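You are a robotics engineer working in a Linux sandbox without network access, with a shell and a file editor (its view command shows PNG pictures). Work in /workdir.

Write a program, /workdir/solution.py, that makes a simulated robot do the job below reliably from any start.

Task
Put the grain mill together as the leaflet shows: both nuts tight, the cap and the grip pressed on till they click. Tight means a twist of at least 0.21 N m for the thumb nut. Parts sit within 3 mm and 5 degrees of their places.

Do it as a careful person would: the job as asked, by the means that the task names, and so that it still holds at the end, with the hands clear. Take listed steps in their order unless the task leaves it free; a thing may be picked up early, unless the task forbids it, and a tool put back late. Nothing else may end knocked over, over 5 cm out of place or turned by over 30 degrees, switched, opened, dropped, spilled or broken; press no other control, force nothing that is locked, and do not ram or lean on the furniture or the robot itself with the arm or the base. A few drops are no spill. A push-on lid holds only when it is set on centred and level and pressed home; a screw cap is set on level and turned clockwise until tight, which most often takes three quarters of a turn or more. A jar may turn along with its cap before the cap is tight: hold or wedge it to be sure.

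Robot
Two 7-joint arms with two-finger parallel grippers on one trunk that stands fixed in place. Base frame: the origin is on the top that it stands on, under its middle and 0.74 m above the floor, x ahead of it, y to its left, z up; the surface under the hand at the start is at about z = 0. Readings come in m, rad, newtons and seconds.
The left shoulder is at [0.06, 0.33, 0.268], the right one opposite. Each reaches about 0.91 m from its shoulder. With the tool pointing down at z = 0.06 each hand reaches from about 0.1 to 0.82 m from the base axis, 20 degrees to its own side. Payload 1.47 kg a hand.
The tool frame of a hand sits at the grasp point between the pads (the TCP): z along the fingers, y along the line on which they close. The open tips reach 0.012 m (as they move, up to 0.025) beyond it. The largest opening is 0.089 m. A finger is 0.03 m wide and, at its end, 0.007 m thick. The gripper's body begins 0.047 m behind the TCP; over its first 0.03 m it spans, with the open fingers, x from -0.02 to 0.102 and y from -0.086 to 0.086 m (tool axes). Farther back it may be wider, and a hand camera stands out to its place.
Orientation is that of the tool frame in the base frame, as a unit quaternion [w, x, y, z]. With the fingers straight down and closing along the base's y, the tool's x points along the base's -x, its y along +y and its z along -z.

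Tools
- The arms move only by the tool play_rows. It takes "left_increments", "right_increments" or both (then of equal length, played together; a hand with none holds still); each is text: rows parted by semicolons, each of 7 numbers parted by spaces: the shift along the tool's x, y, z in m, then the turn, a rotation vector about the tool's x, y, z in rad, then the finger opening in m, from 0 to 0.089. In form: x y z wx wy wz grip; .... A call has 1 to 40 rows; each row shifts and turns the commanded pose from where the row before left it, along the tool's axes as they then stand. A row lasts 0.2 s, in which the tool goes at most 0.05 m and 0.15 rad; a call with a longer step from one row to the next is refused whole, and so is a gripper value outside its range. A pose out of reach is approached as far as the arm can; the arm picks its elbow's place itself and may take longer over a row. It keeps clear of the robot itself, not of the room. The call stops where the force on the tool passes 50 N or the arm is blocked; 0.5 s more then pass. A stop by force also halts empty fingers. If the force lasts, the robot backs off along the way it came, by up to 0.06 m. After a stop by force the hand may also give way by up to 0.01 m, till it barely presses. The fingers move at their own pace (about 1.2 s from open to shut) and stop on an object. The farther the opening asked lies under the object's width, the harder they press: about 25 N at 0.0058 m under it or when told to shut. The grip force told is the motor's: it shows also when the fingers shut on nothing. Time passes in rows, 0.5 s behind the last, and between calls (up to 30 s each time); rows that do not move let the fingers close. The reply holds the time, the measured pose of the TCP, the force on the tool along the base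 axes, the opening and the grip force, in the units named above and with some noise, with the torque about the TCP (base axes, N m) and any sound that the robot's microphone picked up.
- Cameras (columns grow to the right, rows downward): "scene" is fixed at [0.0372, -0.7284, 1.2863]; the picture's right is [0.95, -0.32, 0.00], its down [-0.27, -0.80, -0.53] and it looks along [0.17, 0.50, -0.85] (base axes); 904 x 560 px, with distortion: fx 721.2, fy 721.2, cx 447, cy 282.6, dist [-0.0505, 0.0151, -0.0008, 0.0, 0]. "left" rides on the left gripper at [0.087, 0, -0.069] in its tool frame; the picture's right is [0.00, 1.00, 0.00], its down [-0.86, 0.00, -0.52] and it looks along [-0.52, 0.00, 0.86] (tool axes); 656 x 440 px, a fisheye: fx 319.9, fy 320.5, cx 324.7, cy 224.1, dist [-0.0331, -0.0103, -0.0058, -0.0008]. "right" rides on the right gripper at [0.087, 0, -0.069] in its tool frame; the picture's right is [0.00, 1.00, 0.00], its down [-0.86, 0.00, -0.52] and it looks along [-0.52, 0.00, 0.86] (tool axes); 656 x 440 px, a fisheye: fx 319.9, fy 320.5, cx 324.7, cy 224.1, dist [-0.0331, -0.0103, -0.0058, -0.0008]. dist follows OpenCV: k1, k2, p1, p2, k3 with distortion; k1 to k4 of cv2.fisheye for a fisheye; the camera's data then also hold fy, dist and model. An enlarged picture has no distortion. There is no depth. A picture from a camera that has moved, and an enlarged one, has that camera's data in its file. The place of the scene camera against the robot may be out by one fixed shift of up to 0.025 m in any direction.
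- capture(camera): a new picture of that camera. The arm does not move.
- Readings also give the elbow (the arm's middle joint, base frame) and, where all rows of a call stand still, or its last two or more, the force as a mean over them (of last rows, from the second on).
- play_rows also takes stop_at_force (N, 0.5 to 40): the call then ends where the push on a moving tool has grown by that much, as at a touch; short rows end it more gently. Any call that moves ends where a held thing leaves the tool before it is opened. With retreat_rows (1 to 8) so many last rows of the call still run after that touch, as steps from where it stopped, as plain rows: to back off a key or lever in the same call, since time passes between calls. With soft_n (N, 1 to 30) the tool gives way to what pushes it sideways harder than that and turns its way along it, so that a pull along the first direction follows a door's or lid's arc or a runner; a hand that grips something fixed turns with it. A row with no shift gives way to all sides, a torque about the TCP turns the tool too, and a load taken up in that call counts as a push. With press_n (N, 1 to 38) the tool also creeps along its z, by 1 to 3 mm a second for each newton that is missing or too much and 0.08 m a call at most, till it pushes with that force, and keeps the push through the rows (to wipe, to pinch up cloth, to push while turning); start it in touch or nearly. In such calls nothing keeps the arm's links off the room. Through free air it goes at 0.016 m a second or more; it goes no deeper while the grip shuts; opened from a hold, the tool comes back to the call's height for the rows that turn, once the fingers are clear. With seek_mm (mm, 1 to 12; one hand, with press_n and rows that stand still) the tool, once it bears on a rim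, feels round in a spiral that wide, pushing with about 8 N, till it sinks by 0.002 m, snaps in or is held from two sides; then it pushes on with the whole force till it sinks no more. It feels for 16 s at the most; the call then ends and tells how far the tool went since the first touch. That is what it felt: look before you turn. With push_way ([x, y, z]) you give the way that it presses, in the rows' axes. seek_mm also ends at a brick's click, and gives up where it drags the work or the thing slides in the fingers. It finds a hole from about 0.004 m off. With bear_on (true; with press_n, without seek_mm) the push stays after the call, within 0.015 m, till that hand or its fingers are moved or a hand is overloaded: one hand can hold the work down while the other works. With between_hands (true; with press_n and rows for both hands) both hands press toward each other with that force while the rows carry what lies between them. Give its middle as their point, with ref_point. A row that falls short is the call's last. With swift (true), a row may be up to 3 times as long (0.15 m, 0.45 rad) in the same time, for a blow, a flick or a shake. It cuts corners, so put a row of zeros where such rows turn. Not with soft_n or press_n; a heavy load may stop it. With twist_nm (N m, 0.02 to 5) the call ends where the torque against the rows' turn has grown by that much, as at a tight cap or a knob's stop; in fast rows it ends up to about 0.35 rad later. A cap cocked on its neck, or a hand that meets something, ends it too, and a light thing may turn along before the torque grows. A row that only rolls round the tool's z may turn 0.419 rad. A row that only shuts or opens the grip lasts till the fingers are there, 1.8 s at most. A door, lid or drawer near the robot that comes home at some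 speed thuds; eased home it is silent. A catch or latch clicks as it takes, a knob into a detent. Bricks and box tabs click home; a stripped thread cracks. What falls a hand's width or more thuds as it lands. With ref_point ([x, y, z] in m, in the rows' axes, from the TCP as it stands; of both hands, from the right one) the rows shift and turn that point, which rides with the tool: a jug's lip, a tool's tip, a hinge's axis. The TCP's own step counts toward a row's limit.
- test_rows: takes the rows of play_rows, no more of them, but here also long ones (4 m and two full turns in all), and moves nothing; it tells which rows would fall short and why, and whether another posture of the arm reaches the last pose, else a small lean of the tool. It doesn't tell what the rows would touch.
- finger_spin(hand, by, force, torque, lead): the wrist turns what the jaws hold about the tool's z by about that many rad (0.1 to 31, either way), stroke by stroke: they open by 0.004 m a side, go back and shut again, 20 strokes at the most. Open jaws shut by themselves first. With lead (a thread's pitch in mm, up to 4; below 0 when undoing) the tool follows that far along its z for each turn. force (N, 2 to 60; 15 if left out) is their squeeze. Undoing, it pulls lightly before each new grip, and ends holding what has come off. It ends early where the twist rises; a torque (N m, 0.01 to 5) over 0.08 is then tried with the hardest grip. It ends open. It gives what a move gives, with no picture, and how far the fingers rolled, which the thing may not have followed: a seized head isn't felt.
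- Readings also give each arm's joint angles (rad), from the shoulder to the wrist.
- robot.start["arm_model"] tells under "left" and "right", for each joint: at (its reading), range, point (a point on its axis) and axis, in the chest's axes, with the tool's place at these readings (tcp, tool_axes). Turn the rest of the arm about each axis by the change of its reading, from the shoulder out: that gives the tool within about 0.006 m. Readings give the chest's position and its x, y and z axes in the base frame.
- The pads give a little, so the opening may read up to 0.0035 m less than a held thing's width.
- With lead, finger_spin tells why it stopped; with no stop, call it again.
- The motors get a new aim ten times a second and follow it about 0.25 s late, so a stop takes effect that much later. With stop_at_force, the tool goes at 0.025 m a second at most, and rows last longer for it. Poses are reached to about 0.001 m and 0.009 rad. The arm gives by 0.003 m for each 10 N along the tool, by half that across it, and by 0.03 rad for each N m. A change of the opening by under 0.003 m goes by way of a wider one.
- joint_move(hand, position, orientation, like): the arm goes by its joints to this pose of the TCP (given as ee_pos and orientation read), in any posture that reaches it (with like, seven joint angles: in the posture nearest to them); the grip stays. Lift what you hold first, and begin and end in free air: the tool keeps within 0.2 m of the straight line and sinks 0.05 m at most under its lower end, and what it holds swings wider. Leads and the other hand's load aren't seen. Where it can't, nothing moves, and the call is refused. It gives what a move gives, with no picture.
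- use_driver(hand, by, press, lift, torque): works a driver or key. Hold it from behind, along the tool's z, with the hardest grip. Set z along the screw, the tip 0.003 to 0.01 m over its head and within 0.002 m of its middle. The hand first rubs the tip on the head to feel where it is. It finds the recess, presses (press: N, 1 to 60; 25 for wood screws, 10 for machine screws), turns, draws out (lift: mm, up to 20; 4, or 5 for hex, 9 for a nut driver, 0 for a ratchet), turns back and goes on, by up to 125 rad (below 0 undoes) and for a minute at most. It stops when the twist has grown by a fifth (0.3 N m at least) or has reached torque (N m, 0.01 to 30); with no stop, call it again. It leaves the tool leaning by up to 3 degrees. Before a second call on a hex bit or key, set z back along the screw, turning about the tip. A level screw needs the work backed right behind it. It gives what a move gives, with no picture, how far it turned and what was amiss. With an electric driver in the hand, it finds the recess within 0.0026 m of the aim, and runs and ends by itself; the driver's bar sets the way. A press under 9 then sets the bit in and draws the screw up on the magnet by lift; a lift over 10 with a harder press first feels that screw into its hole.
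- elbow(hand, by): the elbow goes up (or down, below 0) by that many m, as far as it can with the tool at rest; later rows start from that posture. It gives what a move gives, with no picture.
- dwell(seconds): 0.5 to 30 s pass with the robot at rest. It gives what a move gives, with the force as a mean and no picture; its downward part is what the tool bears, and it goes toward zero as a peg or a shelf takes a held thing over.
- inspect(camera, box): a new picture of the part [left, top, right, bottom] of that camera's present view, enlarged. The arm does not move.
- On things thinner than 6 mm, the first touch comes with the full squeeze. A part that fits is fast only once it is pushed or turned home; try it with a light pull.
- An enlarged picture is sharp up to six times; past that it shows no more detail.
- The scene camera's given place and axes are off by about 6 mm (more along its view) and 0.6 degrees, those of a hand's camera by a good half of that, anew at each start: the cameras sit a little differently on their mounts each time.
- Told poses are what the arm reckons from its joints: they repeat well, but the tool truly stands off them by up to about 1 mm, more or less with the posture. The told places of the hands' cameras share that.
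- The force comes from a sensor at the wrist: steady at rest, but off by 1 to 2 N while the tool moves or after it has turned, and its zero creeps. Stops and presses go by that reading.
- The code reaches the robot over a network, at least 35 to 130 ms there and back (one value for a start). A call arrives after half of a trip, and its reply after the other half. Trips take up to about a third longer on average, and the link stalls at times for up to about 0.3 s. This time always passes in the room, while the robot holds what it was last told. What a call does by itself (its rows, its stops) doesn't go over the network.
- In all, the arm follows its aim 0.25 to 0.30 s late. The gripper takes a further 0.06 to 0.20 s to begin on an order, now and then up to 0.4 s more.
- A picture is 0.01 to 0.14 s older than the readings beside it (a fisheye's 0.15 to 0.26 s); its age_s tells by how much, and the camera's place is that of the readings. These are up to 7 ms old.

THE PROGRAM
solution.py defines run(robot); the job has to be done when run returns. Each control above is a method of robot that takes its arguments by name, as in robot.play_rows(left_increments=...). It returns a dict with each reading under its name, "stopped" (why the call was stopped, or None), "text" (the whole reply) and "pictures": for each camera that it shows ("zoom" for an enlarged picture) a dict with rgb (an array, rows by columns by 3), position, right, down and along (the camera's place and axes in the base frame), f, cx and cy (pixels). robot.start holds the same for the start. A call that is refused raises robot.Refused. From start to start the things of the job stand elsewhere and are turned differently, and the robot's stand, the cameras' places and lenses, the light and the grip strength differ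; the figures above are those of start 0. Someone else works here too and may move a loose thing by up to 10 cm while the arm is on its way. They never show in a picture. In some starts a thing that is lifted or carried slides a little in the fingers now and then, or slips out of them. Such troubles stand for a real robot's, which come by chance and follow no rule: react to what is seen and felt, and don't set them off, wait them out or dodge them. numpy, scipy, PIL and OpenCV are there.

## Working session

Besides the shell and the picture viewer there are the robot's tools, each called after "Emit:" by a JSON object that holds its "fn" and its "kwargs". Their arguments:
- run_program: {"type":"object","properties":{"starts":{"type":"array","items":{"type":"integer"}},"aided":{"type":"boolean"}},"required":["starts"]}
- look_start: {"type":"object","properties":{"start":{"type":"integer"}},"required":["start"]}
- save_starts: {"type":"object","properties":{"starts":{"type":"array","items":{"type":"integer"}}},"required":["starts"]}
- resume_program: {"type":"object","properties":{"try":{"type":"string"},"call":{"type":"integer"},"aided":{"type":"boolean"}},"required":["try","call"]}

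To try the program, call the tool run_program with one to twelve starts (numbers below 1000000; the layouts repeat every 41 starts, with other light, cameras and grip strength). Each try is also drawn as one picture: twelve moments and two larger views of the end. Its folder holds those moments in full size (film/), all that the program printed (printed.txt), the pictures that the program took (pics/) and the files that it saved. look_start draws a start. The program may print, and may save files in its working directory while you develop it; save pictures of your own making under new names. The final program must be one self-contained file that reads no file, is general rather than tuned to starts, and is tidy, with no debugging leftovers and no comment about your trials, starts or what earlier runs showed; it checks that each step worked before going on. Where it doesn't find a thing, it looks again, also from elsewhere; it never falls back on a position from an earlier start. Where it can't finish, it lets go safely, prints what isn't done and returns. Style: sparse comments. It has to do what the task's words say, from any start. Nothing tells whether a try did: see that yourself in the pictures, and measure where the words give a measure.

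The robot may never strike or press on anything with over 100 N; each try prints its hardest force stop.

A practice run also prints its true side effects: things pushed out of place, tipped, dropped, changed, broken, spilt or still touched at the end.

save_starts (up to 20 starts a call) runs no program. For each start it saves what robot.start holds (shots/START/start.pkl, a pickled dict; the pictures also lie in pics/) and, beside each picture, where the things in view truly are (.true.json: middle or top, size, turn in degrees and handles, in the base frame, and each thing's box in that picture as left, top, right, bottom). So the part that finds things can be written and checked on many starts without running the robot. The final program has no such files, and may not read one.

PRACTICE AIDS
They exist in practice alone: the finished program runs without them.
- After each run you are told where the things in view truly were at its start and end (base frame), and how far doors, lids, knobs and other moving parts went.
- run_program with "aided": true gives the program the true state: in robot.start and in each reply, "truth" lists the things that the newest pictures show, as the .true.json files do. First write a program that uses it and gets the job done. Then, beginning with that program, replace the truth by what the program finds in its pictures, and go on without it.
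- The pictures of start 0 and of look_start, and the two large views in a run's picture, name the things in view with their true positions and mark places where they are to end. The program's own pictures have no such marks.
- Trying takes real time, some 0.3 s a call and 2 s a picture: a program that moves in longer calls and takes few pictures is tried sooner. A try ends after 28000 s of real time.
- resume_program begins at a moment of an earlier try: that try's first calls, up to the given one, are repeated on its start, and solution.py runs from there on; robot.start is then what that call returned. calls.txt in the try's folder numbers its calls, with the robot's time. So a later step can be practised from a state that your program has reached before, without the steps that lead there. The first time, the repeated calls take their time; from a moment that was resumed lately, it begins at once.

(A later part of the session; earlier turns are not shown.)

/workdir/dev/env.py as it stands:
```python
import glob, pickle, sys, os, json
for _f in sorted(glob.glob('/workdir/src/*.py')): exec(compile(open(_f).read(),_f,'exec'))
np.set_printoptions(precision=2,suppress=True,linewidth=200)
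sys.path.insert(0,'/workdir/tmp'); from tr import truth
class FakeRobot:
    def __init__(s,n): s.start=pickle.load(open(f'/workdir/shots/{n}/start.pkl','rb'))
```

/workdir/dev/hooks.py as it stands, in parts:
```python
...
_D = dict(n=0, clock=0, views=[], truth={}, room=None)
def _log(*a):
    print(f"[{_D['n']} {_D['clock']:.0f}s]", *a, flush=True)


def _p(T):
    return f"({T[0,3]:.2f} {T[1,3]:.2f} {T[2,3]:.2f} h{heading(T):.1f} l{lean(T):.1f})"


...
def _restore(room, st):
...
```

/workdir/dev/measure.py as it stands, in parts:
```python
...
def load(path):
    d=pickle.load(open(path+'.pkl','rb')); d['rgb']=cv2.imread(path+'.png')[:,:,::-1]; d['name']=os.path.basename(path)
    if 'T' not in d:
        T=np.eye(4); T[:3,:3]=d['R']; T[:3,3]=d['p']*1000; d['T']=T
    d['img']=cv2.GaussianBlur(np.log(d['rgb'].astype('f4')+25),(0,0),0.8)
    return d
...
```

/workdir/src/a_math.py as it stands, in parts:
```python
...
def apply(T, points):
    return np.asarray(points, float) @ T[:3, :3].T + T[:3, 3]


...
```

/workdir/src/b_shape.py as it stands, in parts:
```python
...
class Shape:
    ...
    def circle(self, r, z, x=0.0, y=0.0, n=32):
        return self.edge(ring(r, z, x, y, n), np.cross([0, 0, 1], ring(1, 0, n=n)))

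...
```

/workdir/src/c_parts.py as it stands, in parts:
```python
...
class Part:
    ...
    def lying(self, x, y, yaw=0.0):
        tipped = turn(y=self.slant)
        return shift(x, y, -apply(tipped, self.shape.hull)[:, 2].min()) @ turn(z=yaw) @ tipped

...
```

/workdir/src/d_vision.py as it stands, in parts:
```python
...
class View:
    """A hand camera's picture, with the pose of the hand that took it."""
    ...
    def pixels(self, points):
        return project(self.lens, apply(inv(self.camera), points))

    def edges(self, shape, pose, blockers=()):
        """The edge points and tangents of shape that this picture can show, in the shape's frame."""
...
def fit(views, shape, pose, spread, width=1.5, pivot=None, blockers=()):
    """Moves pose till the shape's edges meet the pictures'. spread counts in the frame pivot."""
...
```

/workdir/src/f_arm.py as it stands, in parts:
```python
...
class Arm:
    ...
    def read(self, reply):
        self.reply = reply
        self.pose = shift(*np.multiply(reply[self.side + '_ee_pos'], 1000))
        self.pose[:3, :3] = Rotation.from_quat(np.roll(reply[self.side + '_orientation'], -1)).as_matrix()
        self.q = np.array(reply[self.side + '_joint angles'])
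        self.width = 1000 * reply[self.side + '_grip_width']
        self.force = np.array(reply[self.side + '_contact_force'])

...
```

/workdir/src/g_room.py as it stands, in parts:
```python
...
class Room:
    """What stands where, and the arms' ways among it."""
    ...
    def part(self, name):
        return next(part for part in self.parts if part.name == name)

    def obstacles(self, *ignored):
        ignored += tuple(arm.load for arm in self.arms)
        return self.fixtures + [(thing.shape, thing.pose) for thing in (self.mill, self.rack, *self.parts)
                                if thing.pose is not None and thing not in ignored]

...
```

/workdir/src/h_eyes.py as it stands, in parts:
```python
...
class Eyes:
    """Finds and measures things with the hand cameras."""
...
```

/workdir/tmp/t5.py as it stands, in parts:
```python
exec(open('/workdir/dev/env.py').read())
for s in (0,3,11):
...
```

Emit:
{"fn": "run_program", "kwargs": {"starts": [0,3,9,11], "aided": true}}

```text
start 0: the program ran to its end; ended at 116 s after 82 calls; force stops 0; side effects: none; picture: runs/007_start0/film.png
truly, at the start (base frame, m): meal drawer middle [0.659, 0.154, 0.019], turned 140.0 degrees; bearing bush middle [0.362, 0.209, 0.012], turned 72.0 degrees; bed stone middle [0.269, 0.247, 0.009], turned -148.0 degrees; spindle middle [0.405, -0.146, 0.09], turned -96.0 degrees; runner stone middle [0.475, 0.138, 0.01], turned 87.0 degrees; feed worm middle [0.475, 0.007, 0.011], turned -63.0 degrees; stone case middle [0.279, 0.468, 0.027], turned -35.0 degrees; grain hopper middle [0.547, 0.46, 0.023], turned 159.0 degrees; bridge bar middle [0.455, -0.237, 0.026], turned -96.0 degrees; pillar middle [0.396, -0.23, 0.053], turned -96.0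 degrees; pillar middle [0.388, -0.305, 0.053], turned -96.0 degrees; crank middle [0.203, -0.235, 0.015], turned -20.0 degrees; thumb nut middle [0.077, -0.045, 0.008], turned -91.0 degrees; thumb nut middle [0.103, -0.24, 0.008], turned 94.0 degrees; spindle cap middle [0.388, -0.424, 0.008], turned 113.0 degrees; crank grip middle [0.531, -0.23, 0.025], turned 146.0 degrees
truly, at the end (base frame, m): meal drawer middle [0.659, 0.154, 0.019], turned 140.0 degrees; bearing bush middle [0.362, 0.209, 0.012], turned 72.0 degrees; bed stone middle [0.269, 0.247, 0.009], turned -148.0 degrees; spindle middle [0.405, -0.146, 0.09], turned -96.0 degrees; runner stone middle [0.475, 0.138, 0.01], turned 87.0 degrees; feed worm middle [0.475, 0.007, 0.011], turned -63.0 degrees; stone case middle [0.279, 0.468, 0.027], turned -35.0 degrees; grain hopper middle [0.547, 0.46, 0.023], turned 159.0 degrees; bridge bar middle [0.455, -0.237, 0.026], turned -96.0 degrees; pillar middle [0.396, -0.23, 0.053], turned -96.0 degrees; pillar middle [0.388, -0.305, 0.053], turned -96.0 degrees; crank middle [0.203, -0.235, 0.015], turned -20.0 degrees; thumb nut middle [0.077, -0.045, 0.008], turned -91.0 degrees; thumb nut middle [0.103, -0.24, 0.008], turned 94.0 degrees; spindle cap middle [0.388, -0.424, 0.008], turned 113.0 degrees; crank grip middle [0.531, -0.23, 0.025], turned 146.0 degrees
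dq 0.01
[58 79s] examine thumb nut [ 103. -241.] 0.74 (103.76 -240.55 0.21 h-0.0 l0.0)
[59 79s] examine thumb nut [ 75. -46.] 0.71 (76.37 -46.09 0.21 h0.0 l0.0)
[60 79s] examine crank [ 163. -222.] 0.69 (164.09 -220.93 3.73 h-19.4 l14.6)
[61 79s] examine meal drawer [ 333. -275.] 0.32 (338.81 -272.23 0.03 h174.2 l0.0)
[62 79s] examine feed worm [ 227. -241.] 0.27 (227.15 -243.42 0.08 h75.4 l0.0)
[63 79s] examine runner stone [ 337. -261.] 0.16 (336.65 -262.72 0.01 h77.9 l0.0)
[63 79s] scanned (np.float64(188.1523658519314), np.float64(-124.8714121623572)) missing ['meal drawer', 'bearing bush', 'bed stone', 'runner stone', 'feed worm', 'stone case', 'grain hopper']
[64 90s]   swing right True [ 350. -470.  390.] q [-0.43 -0.5  -0.02  2.04 -0.01  1.6  -0.44] dq 0.02
[65 93s]   swing left True [484.  71. 328.] q [ 0.46 -0.12  0.03  1.95  0.16  1.09 -0.62] dq 0.03
[67 93s] examine feed worm [475.   6.] 0.86 (474.44 6.83 -0.06 h27.4 l0.0)
[68 93s] examine runner stone [475. 138.] 0.76 (473.38 137.82 0.40 h-2.5 l0.0)
[69 93s] examine meal drawer [651. 143.] 0.65 (649.27 145.02 -0.83 h140.3 l0.2)
[70 93s] examine grain hopper [ 390. -152.] 0.18 (397.65 -151.94 -0.06 h0.0 l0.0)
[70 93s] scanned (np.float64(528.1523658519313), np.float64(-4.871412162357203)) missing ['bearing bush', 'bed stone', 'stone case', 'grain hopper']
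[71 100s]   swing left True [350. 469. 390.] q [-0.45 -0.5   0.    2.04  0.    1.6  -0.45] dq 0.0
[72 103s]   swing right True [ 419. -173.  360.] q [ 0.34 -0.35  0.    2.03  0.12  1.39 -0.78] dq 0.01
[73 104s]   swing right True [232.  89. 328.] q [ 1.04 -0.21  0.04  2.02  0.24  1.2  -1.09] dq 0.04
[75 104s] examine bearing bush [360. 209.] 0.79 (360.76 209.24 0.02 h0.0 l0.0)
[76 104s] examine bed stone [267. 248.] 0.96 (267.25 246.45 -0.63 h32.5 l0.0)
[76 104s] scanned (np.float64(188.1523658519314), np.float64(165.12858783764278)) missing ['stone case', 'grain hopper']
[77 109s]   swing right True [ 421. -184.  361.] q [ 0.3  -0.35  0.02  2.03  0.12  1.4  -0.77] dq 0.0
[78 112s]   swing right True [ 350. -470.  390.] q [-0.45 -0.5   0.    2.04  0.    1.59 -0.45] dq 0.0
[79 114s]   swing left True [368. 365. 340.] q [-0.1  -0.57 -0.01  2.24 -0.    1.47 -0.63] dq 0.01
[81 114s] examine stone case [281. 465.] 0.74 (278.38 467.38 -0.43 h145.7 l0.2)
[82 114s] examine grain hopper [547. 462.] 0.93 (546.86 462.07 -0.74 h-0.0 l0.1)
[82 114s] scanned (np.float64(368.1523658519314), np.float64(365.1285878376428)) missing []
END 240.28424096107483 []

start 3: the program ran to its end; ended at 228 s after 219 calls; force stops 0; side effects: none; picture: runs/007_start3/film.png
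truly, at the start (base frame, m): meal drawer middle [0.446, 0.221, 0.019], turned 86.0 degrees; bearing bush middle [0.303, 0.044, 0.012], turned 172.0 degrees; bed stone middle [0.227, 0.307, 0.009], turned -75.0 degrees; spindle middle [0.244, -0.135, 0.09], turned -92.0 degrees; runner stone middle [-0.003, 0.422, 0.01], turned -67.0 degrees; feed worm middle [-0.045, 0.227, 0.011], turned -178.0 degrees; stone case middle [0.199, 0.452, 0.027], turned -82.0 degrees; grain hopper middle [0.499, 0.41, 0.023], turned -8.0 degrees; bridge bar middle [0.301, -0.222, 0.026], turned -92.0 degrees; pillar middle [0.241, -0.219, 0.053], turned -92.0 degrees; pillar middle [0.238, -0.294, 0.053], turned -92.0 degrees; crank middle [0.359, -0.29, 0.015], turned 85.0 degrees; thumb nut middle [0.023, -0.125, 0.008], turned -121.0 degrees; thumb nut middle [0.098, -0.116, 0.008], turned -179.0 degrees; spindle cap middle [0.11, -0.193, 0.008], turned 59.0 degrees; crank grip middle [0.238, -0.049, 0.025], turned 121.0 degrees
truly, at the end (base frame, m): meal drawer middle [0.446, 0.221, 0.019], turned 86.0 degrees; bearing bush middle [0.303, 0.044, 0.012], turned 172.0 degrees; bed stone middle [0.227, 0.307, 0.009], turned -75.0 degrees; spindle middle [0.244, -0.135, 0.09], turned -92.0 degrees; runner stone middle [-0.003, 0.422, 0.01], turned -67.0 degrees; feed worm middle [-0.045, 0.227, 0.011], turned -178.0 degrees; stone case middle [0.199, 0.452, 0.027], turned -82.0 degrees; grain hopper middle [0.499, 0.41, 0.023], turned -8.0 degrees; bridge bar middle [0.301, -0.222, 0.026], turned -92.0 degrees; pillar middle [0.241, -0.219, 0.053], turned -92.0 degrees; pillar middle [0.238, -0.294, 0.053], turned -92.0 degrees; crank middle [0.359, -0.29, 0.015], turned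 85.0 degrees; thumb nut middle [0.023, -0.125, 0.008], turned -121.0 degrees; thumb nut middle [0.098, -0.116, 0.008], turned -179.0 degrees; spindle cap middle [0.11, -0.193, 0.008], turned 59.0 degrees; crank grip middle [0.238, -0.049, 0.025], turned 121.0 degrees
.50 -275.47 -0.01 h-0.0 l0.0)
[197 200s] examine thumb nut [ 186. -274.] 0.15 (188.94 -275.52 0.01 h-0.0 l0.0)
[198 200s] examine thumb nut [ 191. -180.] 0.13 (187.79 -183.12 -0.01 h0.0 l0.0)
[199 200s] examine thumb nut [ 191. -180.] 0.13 (187.99 -183.21 -0.01 h0.0 l0.0)
[199 200s] scanned (np.float64(347.4053544689247), np.float64(-365.21811361400125)) missing ['meal drawer', 'bearing bush', 'bed stone', 'runner stone', 'feed worm', 'stone case', 'grain hopper', 'thumb nut', 'thumb nut', 'spindle cap', 'crank grip']
[200 217s]   swing right True [ 350. -470.  390.] q [-0.45 -0.5   0.    2.04  0.    1.6  -0.45] dq 0.0
[201 218s]   swing left True [447. 535. 340.] q [-0.46 -0.13 -0.03  1.87 -0.    1.41 -0.49] dq 0.03
[203 218s] examine grain hopper [503. 414.] 0.00 (499.36 406.80 0.00 h0.0 l0.0)
[204 218s] examine crank grip [522. 377.] 0.00 (512.06 367.03 0.00 h0.0 l0.0)
[205 218s] examine crank grip [475. 378.] 0.00 (474.81 368.43 0.00 h0.0 l0.0)
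[206 218s] examine crank grip [464. 416.] 0.00 (454.66 406.23 0.00 h0.0 l0.0)
[207 218s] examine meal drawer [510. 417.] 0.00 (500.31 407.68 0.00 h0.0 l0.0)
[208 218s] examine meal drawer [490. 405.] 0.00 (492.31 395.18 0.00 h55.6 l0.0)
[209 218s] examine spindle cap [565. 433.] 0.00 (562.61 422.58 0.00 h0.0 l0.0)
[210 218s] examine spindle cap [548. 455.] 0.00 (549.81 444.98 0.00 h0.0 l0.0)
[211 218s] examine spindle cap [526. 468.] 0.00 (535.01 457.58 0.00 h0.0 l0.0)
[212 218s] examine grain hopper [520. 428.] 0.00 (510.27 418.90 0.00 h0.0 l0.0)
[213 218s] examine runner stone [473. 388.] 0.00 (471.25 378.30 0.00 h0.0 l0.0)
[214 218s] examine runner stone [513. 375.] 0.00 (503.73 367.06 0.00 h5.3 l0.0)
[215 218s] examine runner stone [492. 371.] 0.00 (490.85 366.92 0.00 h31.8 l0.0)
[216 218s] examine bed stone [264. 414.] 0.00 (255.25 404.95 0.00 h5.3 l0.0)
[217 218s] examine bed stone [471. 483.] 0.00 (461.77 473.55 0.00 h0.0 l0.0)
[218 218s] examine bed stone [585. 417.] 0.00 (577.87 407.75 0.00 h0.0 l0.0)
[219 218s] examine meal drawer [512. 395.] 0.00 (502.81 393.58 0.00 h104.7 l0.0)
[219 218s] scanned (np.float64(447.4053544689247), np.float64(534.7818863859987)) missing ['meal drawer', 'bearing bush', 'bed stone', 'runner stone', 'feed worm', 'stone case', 'grain hopper', 'thumb nut', 'thumb nut', 'spindle cap', 'crank grip']
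END 602.1975691318512 ['meal drawer', 'bearing bush', 'bed stone', 'runner stone', 'feed worm', 'stone case', 'grain hopper', 'thumb nut', 'thumb nut', 'spindle cap', 'crank grip']

start 9: the program ran to its end; ended at 111 s after 81 calls; force stops 0; side effects: none; picture: runs/007_start9/film.png
truly, at the start (base frame, m): meal drawer middle [0.545, 0.147, 0.019], turned -73.0 degrees; bearing bush middle [0.144, -0.157, 0.012], turned 154.0 degrees; bed stone middle [0.228, 0.167, 0.009], turned 35.0 degrees; spindle middle [0.367, -0.218, 0.09], turned -88.0 degrees; runner stone middle [0.124, 0.164, 0.01], turned -125.0 degrees; feed worm middle [0.353, 0.139, 0.011], turned 137.0 degrees; stone case middle [0.301, 0.394, 0.027], turned -108.0 degrees; grain hopper middle [0.498, 0.401, 0.023], turned 165.0 degrees; bridge bar middle [0.43, -0.3, 0.026], turned -88.0 degrees; pillar middle [0.37, -0.302, 0.053], turned -88.0 degrees; pillar middle [0.373, -0.377, 0.053], turned -88.0 degrees; crank middle [0.294, -0.386, 0.019], turned 180.0 degrees; thumb nut middle [0.118, -0.213, 0.008], turned -47.0 degrees; thumb nut middle [0.216, -0.432, 0.008], turned -19.0 degrees; spindle cap middle [0.434, -0.058, 0.008], turned 90.0 degrees; crank grip middle [0.238, -0.182, 0.025], turned -89.0 degrees
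truly, at the end (base frame, m): meal drawer middle [0.545, 0.147, 0.019], turned -73.0 degrees; bearing bush middle [0.144, -0.157, 0.012], turned 154.0 degrees; bed stone middle [0.228, 0.167, 0.009], turned 35.0 degrees; spindle middle [0.367, -0.218, 0.09], turned -88.0 degrees; runner stone middle [0.124, 0.164, 0.01], turned -125.0 degrees; feed worm middle [0.353, 0.139, 0.011], turned 137.0 degrees; stone case middle [0.301, 0.394, 0.027], turned -108.0 degrees; grain hopper middle [0.498, 0.401, 0.023], turned 165.0 degrees; bridge bar middle [0.43, -0.3, 0.026], turned -88.0 degrees; pillar middle [0.37, -0.302, 0.053], turned -88.0 degrees; pillar middle [0.373, -0.377, 0.053], turned -88.0 degrees; crank middle [0.294, -0.386, 0.019], turned 180.0 degrees; thumb nut middle [0.118, -0.213, 0.008], turned -47.0 degrees; thumb nut middle [0.216, -0.432, 0.008], turned -19.0 degrees; spindle cap middle [0.434, -0.058, 0.008], turned 90.0 degrees; crank grip middle [0.238, -0.182, 0.025], turned -89.0 degrees
', 'thumb nut', 'spindle cap']
[56 80s]   swing right True [ 350. -470.  390.] q [-0.45 -0.5  -0.    2.05  0.    1.59 -0.45] dq 0.0
[57 84s]   swing left True [181. -99. 328.] q [ 1.17 -0.25  0.03  2.07  0.23  1.17 -0.97] dq 0.03
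[59 84s] examine thumb nut [ 119. -213.] 0.81 (118.51 -212.10 0.21 h0.0 l0.0)
[60 84s] examine spindle cap [61.  2.] 0.31 (71.58 0.19 0.04 h0.0 l0.0)
[61 84s] examine runner stone [ 306. -341.] 0.24 (310.49 -348.14 -0.04 h50.8 l0.0)
[62 84s] examine runner stone [ 305. -262.] 0.17 (305.48 -258.18 -0.06 h52.3 l0.0)
[63 84s] examine bed stone [ 145. -157.] 0.18 (144.26 -156.87 -0.01 h89.5 l0.0)
[63 84s] scanned (np.float64(137.05682003737934), np.float64(-175.3653827855465)) missing ['meal drawer', 'bed stone', 'runner stone', 'feed worm', 'stone case', 'grain hopper', 'spindle cap']
[64 91s]   swing left True [433.  21. 328.] q [ 0.65 -0.18  0.    2.02  0.12  1.06 -0.45] dq 0.01
[66 91s] examine spindle cap [435. -57.] 0.76 (433.33 -56.46 0.35 h-0.0 l0.0)
[67 91s] examine meal drawer [560. 135.] 0.41 (560.22 142.76 0.15 h-72.7 l0.0)
[68 91s] examine bed stone [435. -57.] 0.20 (433.66 -55.40 0.00 h169.1 l0.0)
[69 91s] examine feed worm [357. 132.] 0.47 (351.04 143.08 0.08 h42.8 l0.0)
[70 91s] examine grain hopper [ 351. -222.] 0.19 (345.21 -221.80 -0.24 h-0.0 l0.0)
[71 91s] examine runner stone [ 315. -244.] 0.15 (314.50 -242.06 0.04 h78.0 l0.0)
[71 91s] scanned (np.float64(477.05682003737934), np.float64(-55.365382785546494)) missing ['bed stone', 'runner stone', 'stone case', 'grain hopper']
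[72 100s]   swing left True [350. 421. 390.] q [-0.3  -0.56 -0.    2.09 -0.    1.61 -0.3 ] dq 0.01
[73 102s]   swing right True [181.  38. 328.] q [ 1.11 -0.44  0.02  2.23  0.24  1.22 -1.03] dq 0.02
[75 102s] examine bed stone [227. 168.] 0.97 (226.83 166.96 0.47 h35.3 l0.0)
[76 102s] examine runner stone [123. 164.] 0.82 (123.10 163.89 -0.41 h55.9 l0.0)
[76 102s] scanned (np.float64(137.05682003737934), np.float64(114.6346172144535)) missing ['stone case', 'grain hopper']
[77 108s]   swing right True [ 350. -470.  390.] q [-0.45 -0.5  -0.    2.05  0.    1.59 -0.45] dq 0.0
[78 109s]   swing left True [317. 315. 340.] q [ 0.07 -0.76 -0.    2.35 -0.01  1.54 -0.46] dq 0.01
[80 109s] examine stone case [302. 397.] 0.63 (300.70 396.11 -0.19 h72.2 l0.2)
[81 109s] examine grain hopper [498. 404.] 0.56 (498.91 402.96 -1.16 h0.0 l0.1)
[81 109s] scanned (np.float64(317.05682003737934), np.float64(314.6346172144535)) missing []
END 231.23424792289734 []

start 11: the program ran to its end; ended at 130 s after 119 calls; force stops 0; side effects: none; picture: runs/007_start11/film.png
truly, at the start (base frame, m): meal drawer middle [0.541, -0.01, 0.019], turned 11.0 degrees; bearing bush middle [0.131, -0.228, 0.012], turned 178.0 degrees; bed stone middle [0.289, 0.075, 0.009], turned 177.0 degrees; spindle middle [0.338, -0.356, 0.09], turned -88.0 degrees; runner stone middle [0.21, 0.243, 0.01], turned 130.0 degrees; feed worm middle [0.425, -0.172, 0.011], turned 17.0 degrees; stone case middle [0.118, 0.104, 0.027], turned -172.0 degrees; grain hopper middle [0.427, 0.361, 0.023], turned -71.0 degrees; bridge bar middle [0.4, -0.44, 0.026], turned -88.0 degrees; pillar middle [0.34, -0.441, 0.053], turned -88.0 degrees; pillar middle [0.342, -0.516, 0.053], turned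 -88.0 degrees; crank middle [0.289, -0.286, 0.015], turned -171.0 degrees; thumb nut middle [0.1, -0.515, 0.008], turned 165.0 degrees; thumb nut middle [0.46, -0.245, 0.008], turned -48.0 degrees; spindle cap middle [0.039, -0.413, 0.008], turned -7.0 degrees; crank grip middle [0.191, -0.153, 0.025], turned -130.0 degrees
truly, at the end (base frame, m): meal drawer middle [0.541, -0.01, 0.019], turned 11.0 degrees; bearing bush middle [0.131, -0.228, 0.012], turned 178.0 degrees; bed stone middle [0.289, 0.075, 0.009], turned 177.0 degrees; spindle middle [0.338, -0.356, 0.09], turned -88.0 degrees; runner stone middle [0.21, 0.243, 0.01], turned 130.0 degrees; feed worm middle [0.425, -0.172, 0.011], turned 17.0 degrees; stone case middle [0.118, 0.104, 0.027], turned -172.0 degrees; grain hopper middle [0.427, 0.361, 0.023], turned -71.0 degrees; bridge bar middle [0.4, -0.44, 0.026], turned -88.0 degrees; pillar middle [0.34, -0.441, 0.053], turned -88.0 degrees; pillar middle [0.342, -0.516, 0.053], turned -88.0 degrees; crank middle [0.289, -0.286, 0.015], turned -171.0 degrees; thumb nut middle [0.1, -0.515, 0.008], turned 165.0 degrees; thumb nut middle [0.46, -0.245, 0.008], turned -48.0 degrees; spindle cap middle [0.039, -0.413, 0.008], turned -7.0 degrees; crank grip middle [0.191, -0.153, 0.025], turned -130.0 degrees
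e spindle cap [389. -29.] 0.00 (386.85 -39.16 0.00 h0.0 l0.0)
[96 103s] examine spindle cap [463. 324.] 0.00 (462.25 330.04 0.00 h0.0 l0.0)
[96 103s] scanned (np.float64(518.0534542960462), np.float64(134.64217405473536)) missing ['runner stone', 'grain hopper', 'thumb nut', 'spindle cap']
[97 107s]   swing left True [350. 323. 390.] q [ 0.02 -0.6   0.    2.11  0.    1.63  0.03] dq 0.0
[98 109s]   swing right True [ 432. -126.  334.] q [ 0.32 -0.3   0.01  2.11  0.36  1.23 -0.97] dq 0.01
[99 110s]   swing right True [226. 146. 279.] q [ 1.07 -0.12 -0.01  2.18  0.69  0.88 -1.44] dq 0.01
[101 110s] examine runner stone [209. 242.] 0.78 (210.13 241.73 -0.39 h40.2 l0.0)
[102 110s] examine spindle cap [ 89. 394.] 0.18 (90.97 392.71 0.01 h0.0 l0.0)
[103 110s] examine spindle cap [ 41. 476.] 0.16 (38.62 477.06 -0.01 h-0.0 l0.0)
[104 110s] examine spindle cap [131. 428.] 0.11 (129.63 423.38 -0.00 h-0.0 l0.0)
[104 110s] scanned (np.float64(128.0534542960462), np.float64(314.6421740547354)) missing ['grain hopper', 'thumb nut', 'spindle cap']
[105 116s]   swing right True [ 455. -374.  309.] q [-0.35 -0.34  0.    2.21  0.45  1.26 -1.83] dq 0.01
[106 119s]   swing right True [  82. -609.  328.] q [-1.59 -0.56 -0.07  2.26  0.18  1.59 -2.18] dq 0.09
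[108 119s] examine thumb nut [ 101. -514.] 0.73 (99.91 -514.78 0.23 h0.0 l0.0)
[109 119s] examine spindle cap [  40. -414.] 0.64 (38.32 -412.53 -0.29 h-0.0 l0.0)
[110 119s] examine grain hopper [ 293. -430.] 0.21 (295.19 -439.05 0.01 h-0.0 l0.0)
[111 119s] examine grain hopper [ 298. -515.] 0.21 (298.80 -511.00 -0.15 h0.0 l0.0)
[112 119s] examine grain hopper [ 342. -498.] 0.19 (334.40 -495.56 -0.01 h-0.0 l0.0)
[112 119s] scanned (np.float64(158.0534542960462), np.float64(-565.3578259452646)) missing ['grain hopper']
[113 124s]   swing right True [ 448. -565.  340.] q [-0.55 -0.08  0.    1.81  0.01  1.42 -2.12] dq 0.01
[114 124s] scanned (np.float64(448.0534542960462), np.float64(-565.3578259452646)) missing ['grain hopper']
[115 127s]   swing right True [ 350. -470.  390.] q [-0.46 -0.5   0.01  2.05 -0.    1.59 -0.45] dq 0.01
[116 130s]   swing left True [460. 335. 328.] q [-0.39 -0.51  0.3   2.29  0.2   1.09 -0.17] dq 0.0
[118 130s] examine grain hopper [430. 364.] 0.00 (426.09 357.63 0.00 h0.0 l0.0)
[119 130s] examine grain hopper [451. 371.] 0.00 (441.83 366.08 0.00 h0.0 l0.0)
[119 130s] scanned (np.float64(548.0534542960462), np.float64(334.6421740547354)) missing ['grain hopper']
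END 317.4262797832489 ['grain hopper']
```

```bash
cd /workdir && grep -h -E "align|room|REFUSED|  \. " runs/007_start*/printed.txt | cut -c1-220 | head -30; grep -E "examine" runs/007_start3/printed.txt | head -30 | cut -c1-100
python - <<'E'
p='/workdir/dev/hooks.py'; s=open(p).read()
s=s.replace("""    print(f"[{_D['n']} {_D['clock']:.0f}s]", *a, flush=True)""","""    with open('log.txt', 'a') as f:
        print(f"[{_D['n']} {_D['clock']:.0f}s]", *a, file=f)""")
open(p,'w').write(s)
E
cat >> dev/env.py <<'E'
exec(open('/workdir/dev/hooks.py').read())
class Rec:
    """A recorded run: rec.view(n) restores the room's state at picture n."""
    def __init__(s,d):
        s.d=d=glob.glob(f'/workdir/runs/{d}')[0]; s.v={}
        f=open(d+'/views.pkl','rb')
        while True:
            try: r=pickle.load(f); s.v[r['n']]=r
            except Exception: break
        rb=FakeRobot(0); rb.start=pickle.load(open(d+'/start.pkl','rb')); s.room=Room(rb); s.eyes=Eyes(s.room)
    def view(s,n):
        r=s.v[n]; _restore(s.room,r['state']); a=s.room.arms[r['side']=='right']
        v=View(dict(r['lens'],rgb=cv2.imdecode(np.frombuffer(r['png'],np.uint8),1)[:,:,::-1]),a); v.n=n; return v
def draw(v,*items,label=''):
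    im=v.lens['rgb'][:,:,::-1].copy()
    for (shape,pose,*b),c in zip(items,itertools.cycle([(0,255,0),(255,0,255),(255,255,0)])):
        for p in v.pixels(apply(pose,v.edges(shape,pose,*b)[0])): cv2.circle(im,tuple((p*16).astype(int).tolist()),20,c,-1,cv2.LINE_AA,4)
    cv2.putText(im,f'{v.n} {label}',(4,22),0,0.8,(0,255,255),2); return im
def sheet_of(ims,cols=4,size=400,out='/workdir/tmp/a.png'):
    ims=[cv2.resize(i,None,fx=size/max(i.shape),fy=size/max(i.shape),interpolation=cv2.INTER_AREA) for i in ims]
    H=max(i.shape[0] for i in ims); ims=[np.pad(i,((0,H-i.shape[0]),(0,size-i.shape[1]),(0,0))) for i in ims]
    while len(ims)%cols: ims.append(ims[0]*0)
    cv2.imwrite(out,np.vstack([np.hstack(ims[i:i+cols]) for i in range(0,len(ims),cols)]))
E
```

```text
[0 0s] room (356.11 34.05 0.00 h-89.7 l0.0) [779.11 629.05] (581.11 -265.95 0.00 h3.0 l59.0)
[6 12s]   . play_rows {} left joints allow a turn about the tool's z of: [3.142, -3.142]
[12 18s]   . play_rows {} left joints allow a turn about the tool's z of: [5.411, -0.698]
[15 24s] align left 7 [-0.74  1.28 -0.44] [-0.28  0.87 -0.35] (357.64 34.67 1.03 h-89.5 l0.3)
[21 38s]   . play_rows {} right joints allow a turn about the tool's z of: [1.396, -4.712]
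[27 46s]   . play_rows {} right joints allow a turn about the tool's z of: [4.538, -1.571]
[30 48s] align right 7 [-1.86  0.07  0.04] [0.07 0.04 0.43] (358.15 35.13 -0.20 h-89.9 l0.1)
[0 0s] room (307.80 -112.20 0.00 h-90.7 l0.0) [734.8 482.8] (527.80 -337.20 0.00 h0.0 l59.0)
[6 12s]   . play_rows {} left joints allow a turn about the tool's z of: [3.316, -2.793]
[12 22s]   . play_rows {} left joints allow a turn about the tool's z of: [0.698, -5.411]
[15 24s] align left 7 [-0.32  2.97 -3.21] [ 0.05  0.03 -0.31] (308.39 -114.55 -0.05 h-89.9 l0.0)
[22 37s]   . play_rows {} right joints allow a turn about the tool's z of: [2.443, -5.76]
[28 44s]   . play_rows {} right joints allow a turn about the tool's z of: [5.585, -2.618]
[31 46s] align right 7 [-1.05  0.56 -0.97] [-0.38 -0.16 -0.43] (308.05 -115.36 0.05 h-90.0 l0.0)
[0 0s] room (204.40 87.40 0.00 h-89.6 l0.0) [623.4 674.4] (409.40 -77.60 0.00 h0.0 l59.0)
[6 11s]   . play_rows {} left joints allow a turn about the tool's z of: [4.538, -3.84]
[12 21s]   . play_rows {} left joints allow a turn about the tool's z of: [1.745, -6.283]
[15 24s] align left 7 [-1.88  1.96 -2.48] [ 0.02  0.46 -0.13] (207.94 85.12 -1.45 h-89.6 l0.2)
[23 41s]   . play_rows {} right joints allow a turn about the tool's z of: [1.047, -5.061]
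[29 48s]   . play_rows {} right joints allow a turn about the tool's z of: [4.189, -1.92]
[32 50s] align right 7 [ 1.11 -0.48  6.9 ] [-0.07  0.18 -0.38] (207.41 84.78 -1.69 h-89.9 l0.1)
[0 0s] room (309.19 -17.84 0.00 h-90.1 l0.0) [732.19 581.16] (509.19 -322.84 0.00 h-6.0 l59.0)
[6 12s]   . play_rows {} left joints allow a turn about the tool's z of: [3.142, -2.967]
[12 23s]   . play_rows {} left joints allow a turn about the tool's z of: [0.524, -5.585]
[15 25s] align left 7 [-5.95 -3.78  8.92] [-1.09  1.29  0.79] (310.61 -14.31 0.07 h-89.9 l0.0)
[21 40s]   . play_rows {} right joints allow a turn about the tool's z of: [1.396, -4.887]
[27 47s]   . play_rows {} right joints allow a turn about the tool's z of: [5.236, -1.571]
[30 50s] align right 7 [ 1.29 -1.76 -1.37] [-0.02  0.44 -0.46] (307.06 -15.37 0.06 h-89.6 l0.2)
[38 59s] examine spindle cap [ 114. -197.] 0.00 (110.01 -194.62 0.00 h0.0 l0.0)
[39 59s] examine crank [ 358. -334.] 0.00 (358.16 -336.76 2.71 h84.5 l14.0)
[40 59s] examine crank grip [237. -51.] 0.00 (237.21 -60.57 0.00 h0.0 l0.0)
[41 59s] examine feed worm [ 360. -330.] 0.00 (359.61 -332.42 0.00 h0.0 l0.0)
[42 59s] examine rack [ 242. -223.] 0.00 (244.81 -216.72 0.00 h88.1 l0.0)
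[43 59s] examine crank [ 356. -242.] 0.00 (354.88 -250.99 2.71 h-84.5 l14.0)
[44 59s] examine crank grip [ 303. -320.] 0.00 (301.21 -321.01 0.00 h0.0 l0.0)
[45 59s] examine crank grip [ 309. -124.] 0.00 (305.02 -128.00 0.00 h0.0 l0.0)
[46 59s] examine spindle cap [ 61. -13.] 0.00 (50.81 -22.42 0.00 h0.0 l0.0)
[47 59s] examine crank [ 358. -263.] 0.00 (354.65 -272.08 2.71 h-84.5 l14.0)
[48 59s] examine feed worm [ 359. -264.] 0.00 (359.01 -273.82 0.00 h0.0 l0.0)
[49 59s] examine feed worm [ 360. -304.] 0.00 (362.01 -314.42 0.00 h0.0 l0.0)
[50 59s] examine bed stone [236. -47.] 0.00 (237.15 -48.84 0.00 h5.3 l0.0)
[51 59s] examine bed stone [ 114. -195.] 0.00 (104.57 -204.65 0.00 h0.0 l0.0)
[52 59s] examine meal drawer [ 215. -290.] 0.00 (212.51 -280.62 0.00 h85.1 l0.0)
[53 59s] examine meal drawer [ 262. -293.] 0.00 (264.81 -295.12 0.00 h88.4 l0.0)
[54 59s] examine rack [ 275. -223.] 0.00 (274.91 -220.32 0.00 h-91.9 l0.0)
[55 59s] examine rack [ 210. -220.] 0.00 (214.71 -214.22 0.00 h88.1 l0.0)
[56 59s] examine bed stone [ 64. -15.] 0.00 (54.17 -24.05 0.00 h0.0 l0.0)
[57 59s] examine meal drawer [ 237. -275.] 0.00 (227.81 -275.22 0.00 h94.9 l0.0)
[58 59s] examine runner stone [ 184. -310.] 0.00 (190.10 -310.70 0.00 h63.5 l0.0)
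[59 59s] examine runner stone [ 262. -289.] 0.00 (258.34 -293.76 0.00 h79.4 l0.0)
[60 59s] examine runner stone [ 185. -271.] 0.00 (192.18 -280.30 0.00 h52.9 l0.0)
[61 59s] examine bearing bush [  38. -131.] 0.00 (28.41 -131.62 0.00 h0.0 l0.0)
[62 59s] examine bearing bush [ 246. -233.] 0.00 (244.01 -230.62 0.00 h0.0 l0.0)
[63 59s] examine thumb nut [ 246. -234.] 0.00 (243.21 -234.82 0.00 h0.0 l0.0)
[64 59s] examine thumb nut [ 246. -234.] 0.00 (252.41 -236.42 0.00 h0.0 l0.0)
[65 59s] examine bearing bush [ 243. -325.] 0.00 (249.21 -329.02 0.00 h0.0 l0.0)
[68 94s] examine thumb nut [  98. -117.] 0.00 (97.21 -118.82 0.00 h0.0 l0.0)
[69 94s] examine thumb nut [  98. -117.] 0.00 (97.21 -118.82 0.00 h0.0 l0.0)
```

```bash
cd /workdir && cat > tmp/t6.py <<'E'
exec(open('/workdir/dev/env.py').read())
ims=[]
for d,ns in (('007_start3',(3,5,20,22,38,39)),('007_start9',(3,5,7,9,11,13))):
    r=Rec(d)
    for n in ns:
        if n not in r.v: print('no',n); continue
        v=r.view(n); m=r.room.mill
        sc,p=fit([v],m.shape,m.pose,(9,9,4,1,1,2),4)
        print(d,n,v.size,v.lens['f'],v.lens['cx'],v.grain,round(sc,2),_p(p))
        ims.append(draw(v,(m.shape,p),label=f'{sc:.2f}'))
sheet_of(ims,4,480)
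r=Rec('007_start3'); v=r.view(38); c=r.room.part('spindle cap'); P=c.lying(110,-193)
print([len(v.edges(c.shape,P,[b])[0]) for b in r.room.obstacles()])
E
python tmp/t6.py
```

```text
007_start3 3 [656 656] 567.2 332.8 0.018512355163693428 0.89 (208.22 83.37 -4.39 h-89.8 l0.5)
007_start3 5 [656 656] 569.6 331.4 0.019980518147349358 0.28 (202.69 81.23 -0.51 h-90.2 l3.0)
007_start3 20 [656 656] 568.7 329.9 0.016206488013267517 0.91 (204.89 82.06 4.22 h-90.3 l0.2)
007_start3 22 [656 656] 567.2 330.0 0.016884772572666407 0.95 (210.77 83.38 4.33 h-90.4 l0.2)
007_start3 38 [656 656] 2053.6 -289.1 0.012 0.0 (207.41 84.78 -1.69 h-89.9 l0.1)
007_start3 39 [656 656] 1102.4 795.9 0.014178995043039322 0.0 (207.41 84.78 -1.69 h-89.9 l0.1)
007_start9 3 [656 656] 568.7 329.9 0.014866151846945286 0.43 (306.66 -22.34 6.73 h-90.4 l1.8)
007_start9 5 [656 656] 567.2 330.0 0.015515177976340055 0.39 (310.55 -17.72 4.07 h-89.7 l0.6)
007_start9 7 [656 656] 442.7 328.3 0.017499170266091824 0.62 (317.24 -17.66 9.54 h-89.4 l2.2)
007_start9 9 [656 656] 568.7 329.9 0.015943226404488087 0.31 (311.36 -16.32 1.36 h-89.8 l1.5)
007_start9 11 [656 656] 566.1 328.3 0.019100943580269814 0.25 (307.59 -17.32 8.82 h-89.3 l0.7)
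007_start9 13 [656 656] 440.8 329.7 0.019843806512653828 0.24 (305.58 -19.49 -0.94 h-90.2 l2.2)
[0, 0, 0, 0, 0, 0, 0]
```

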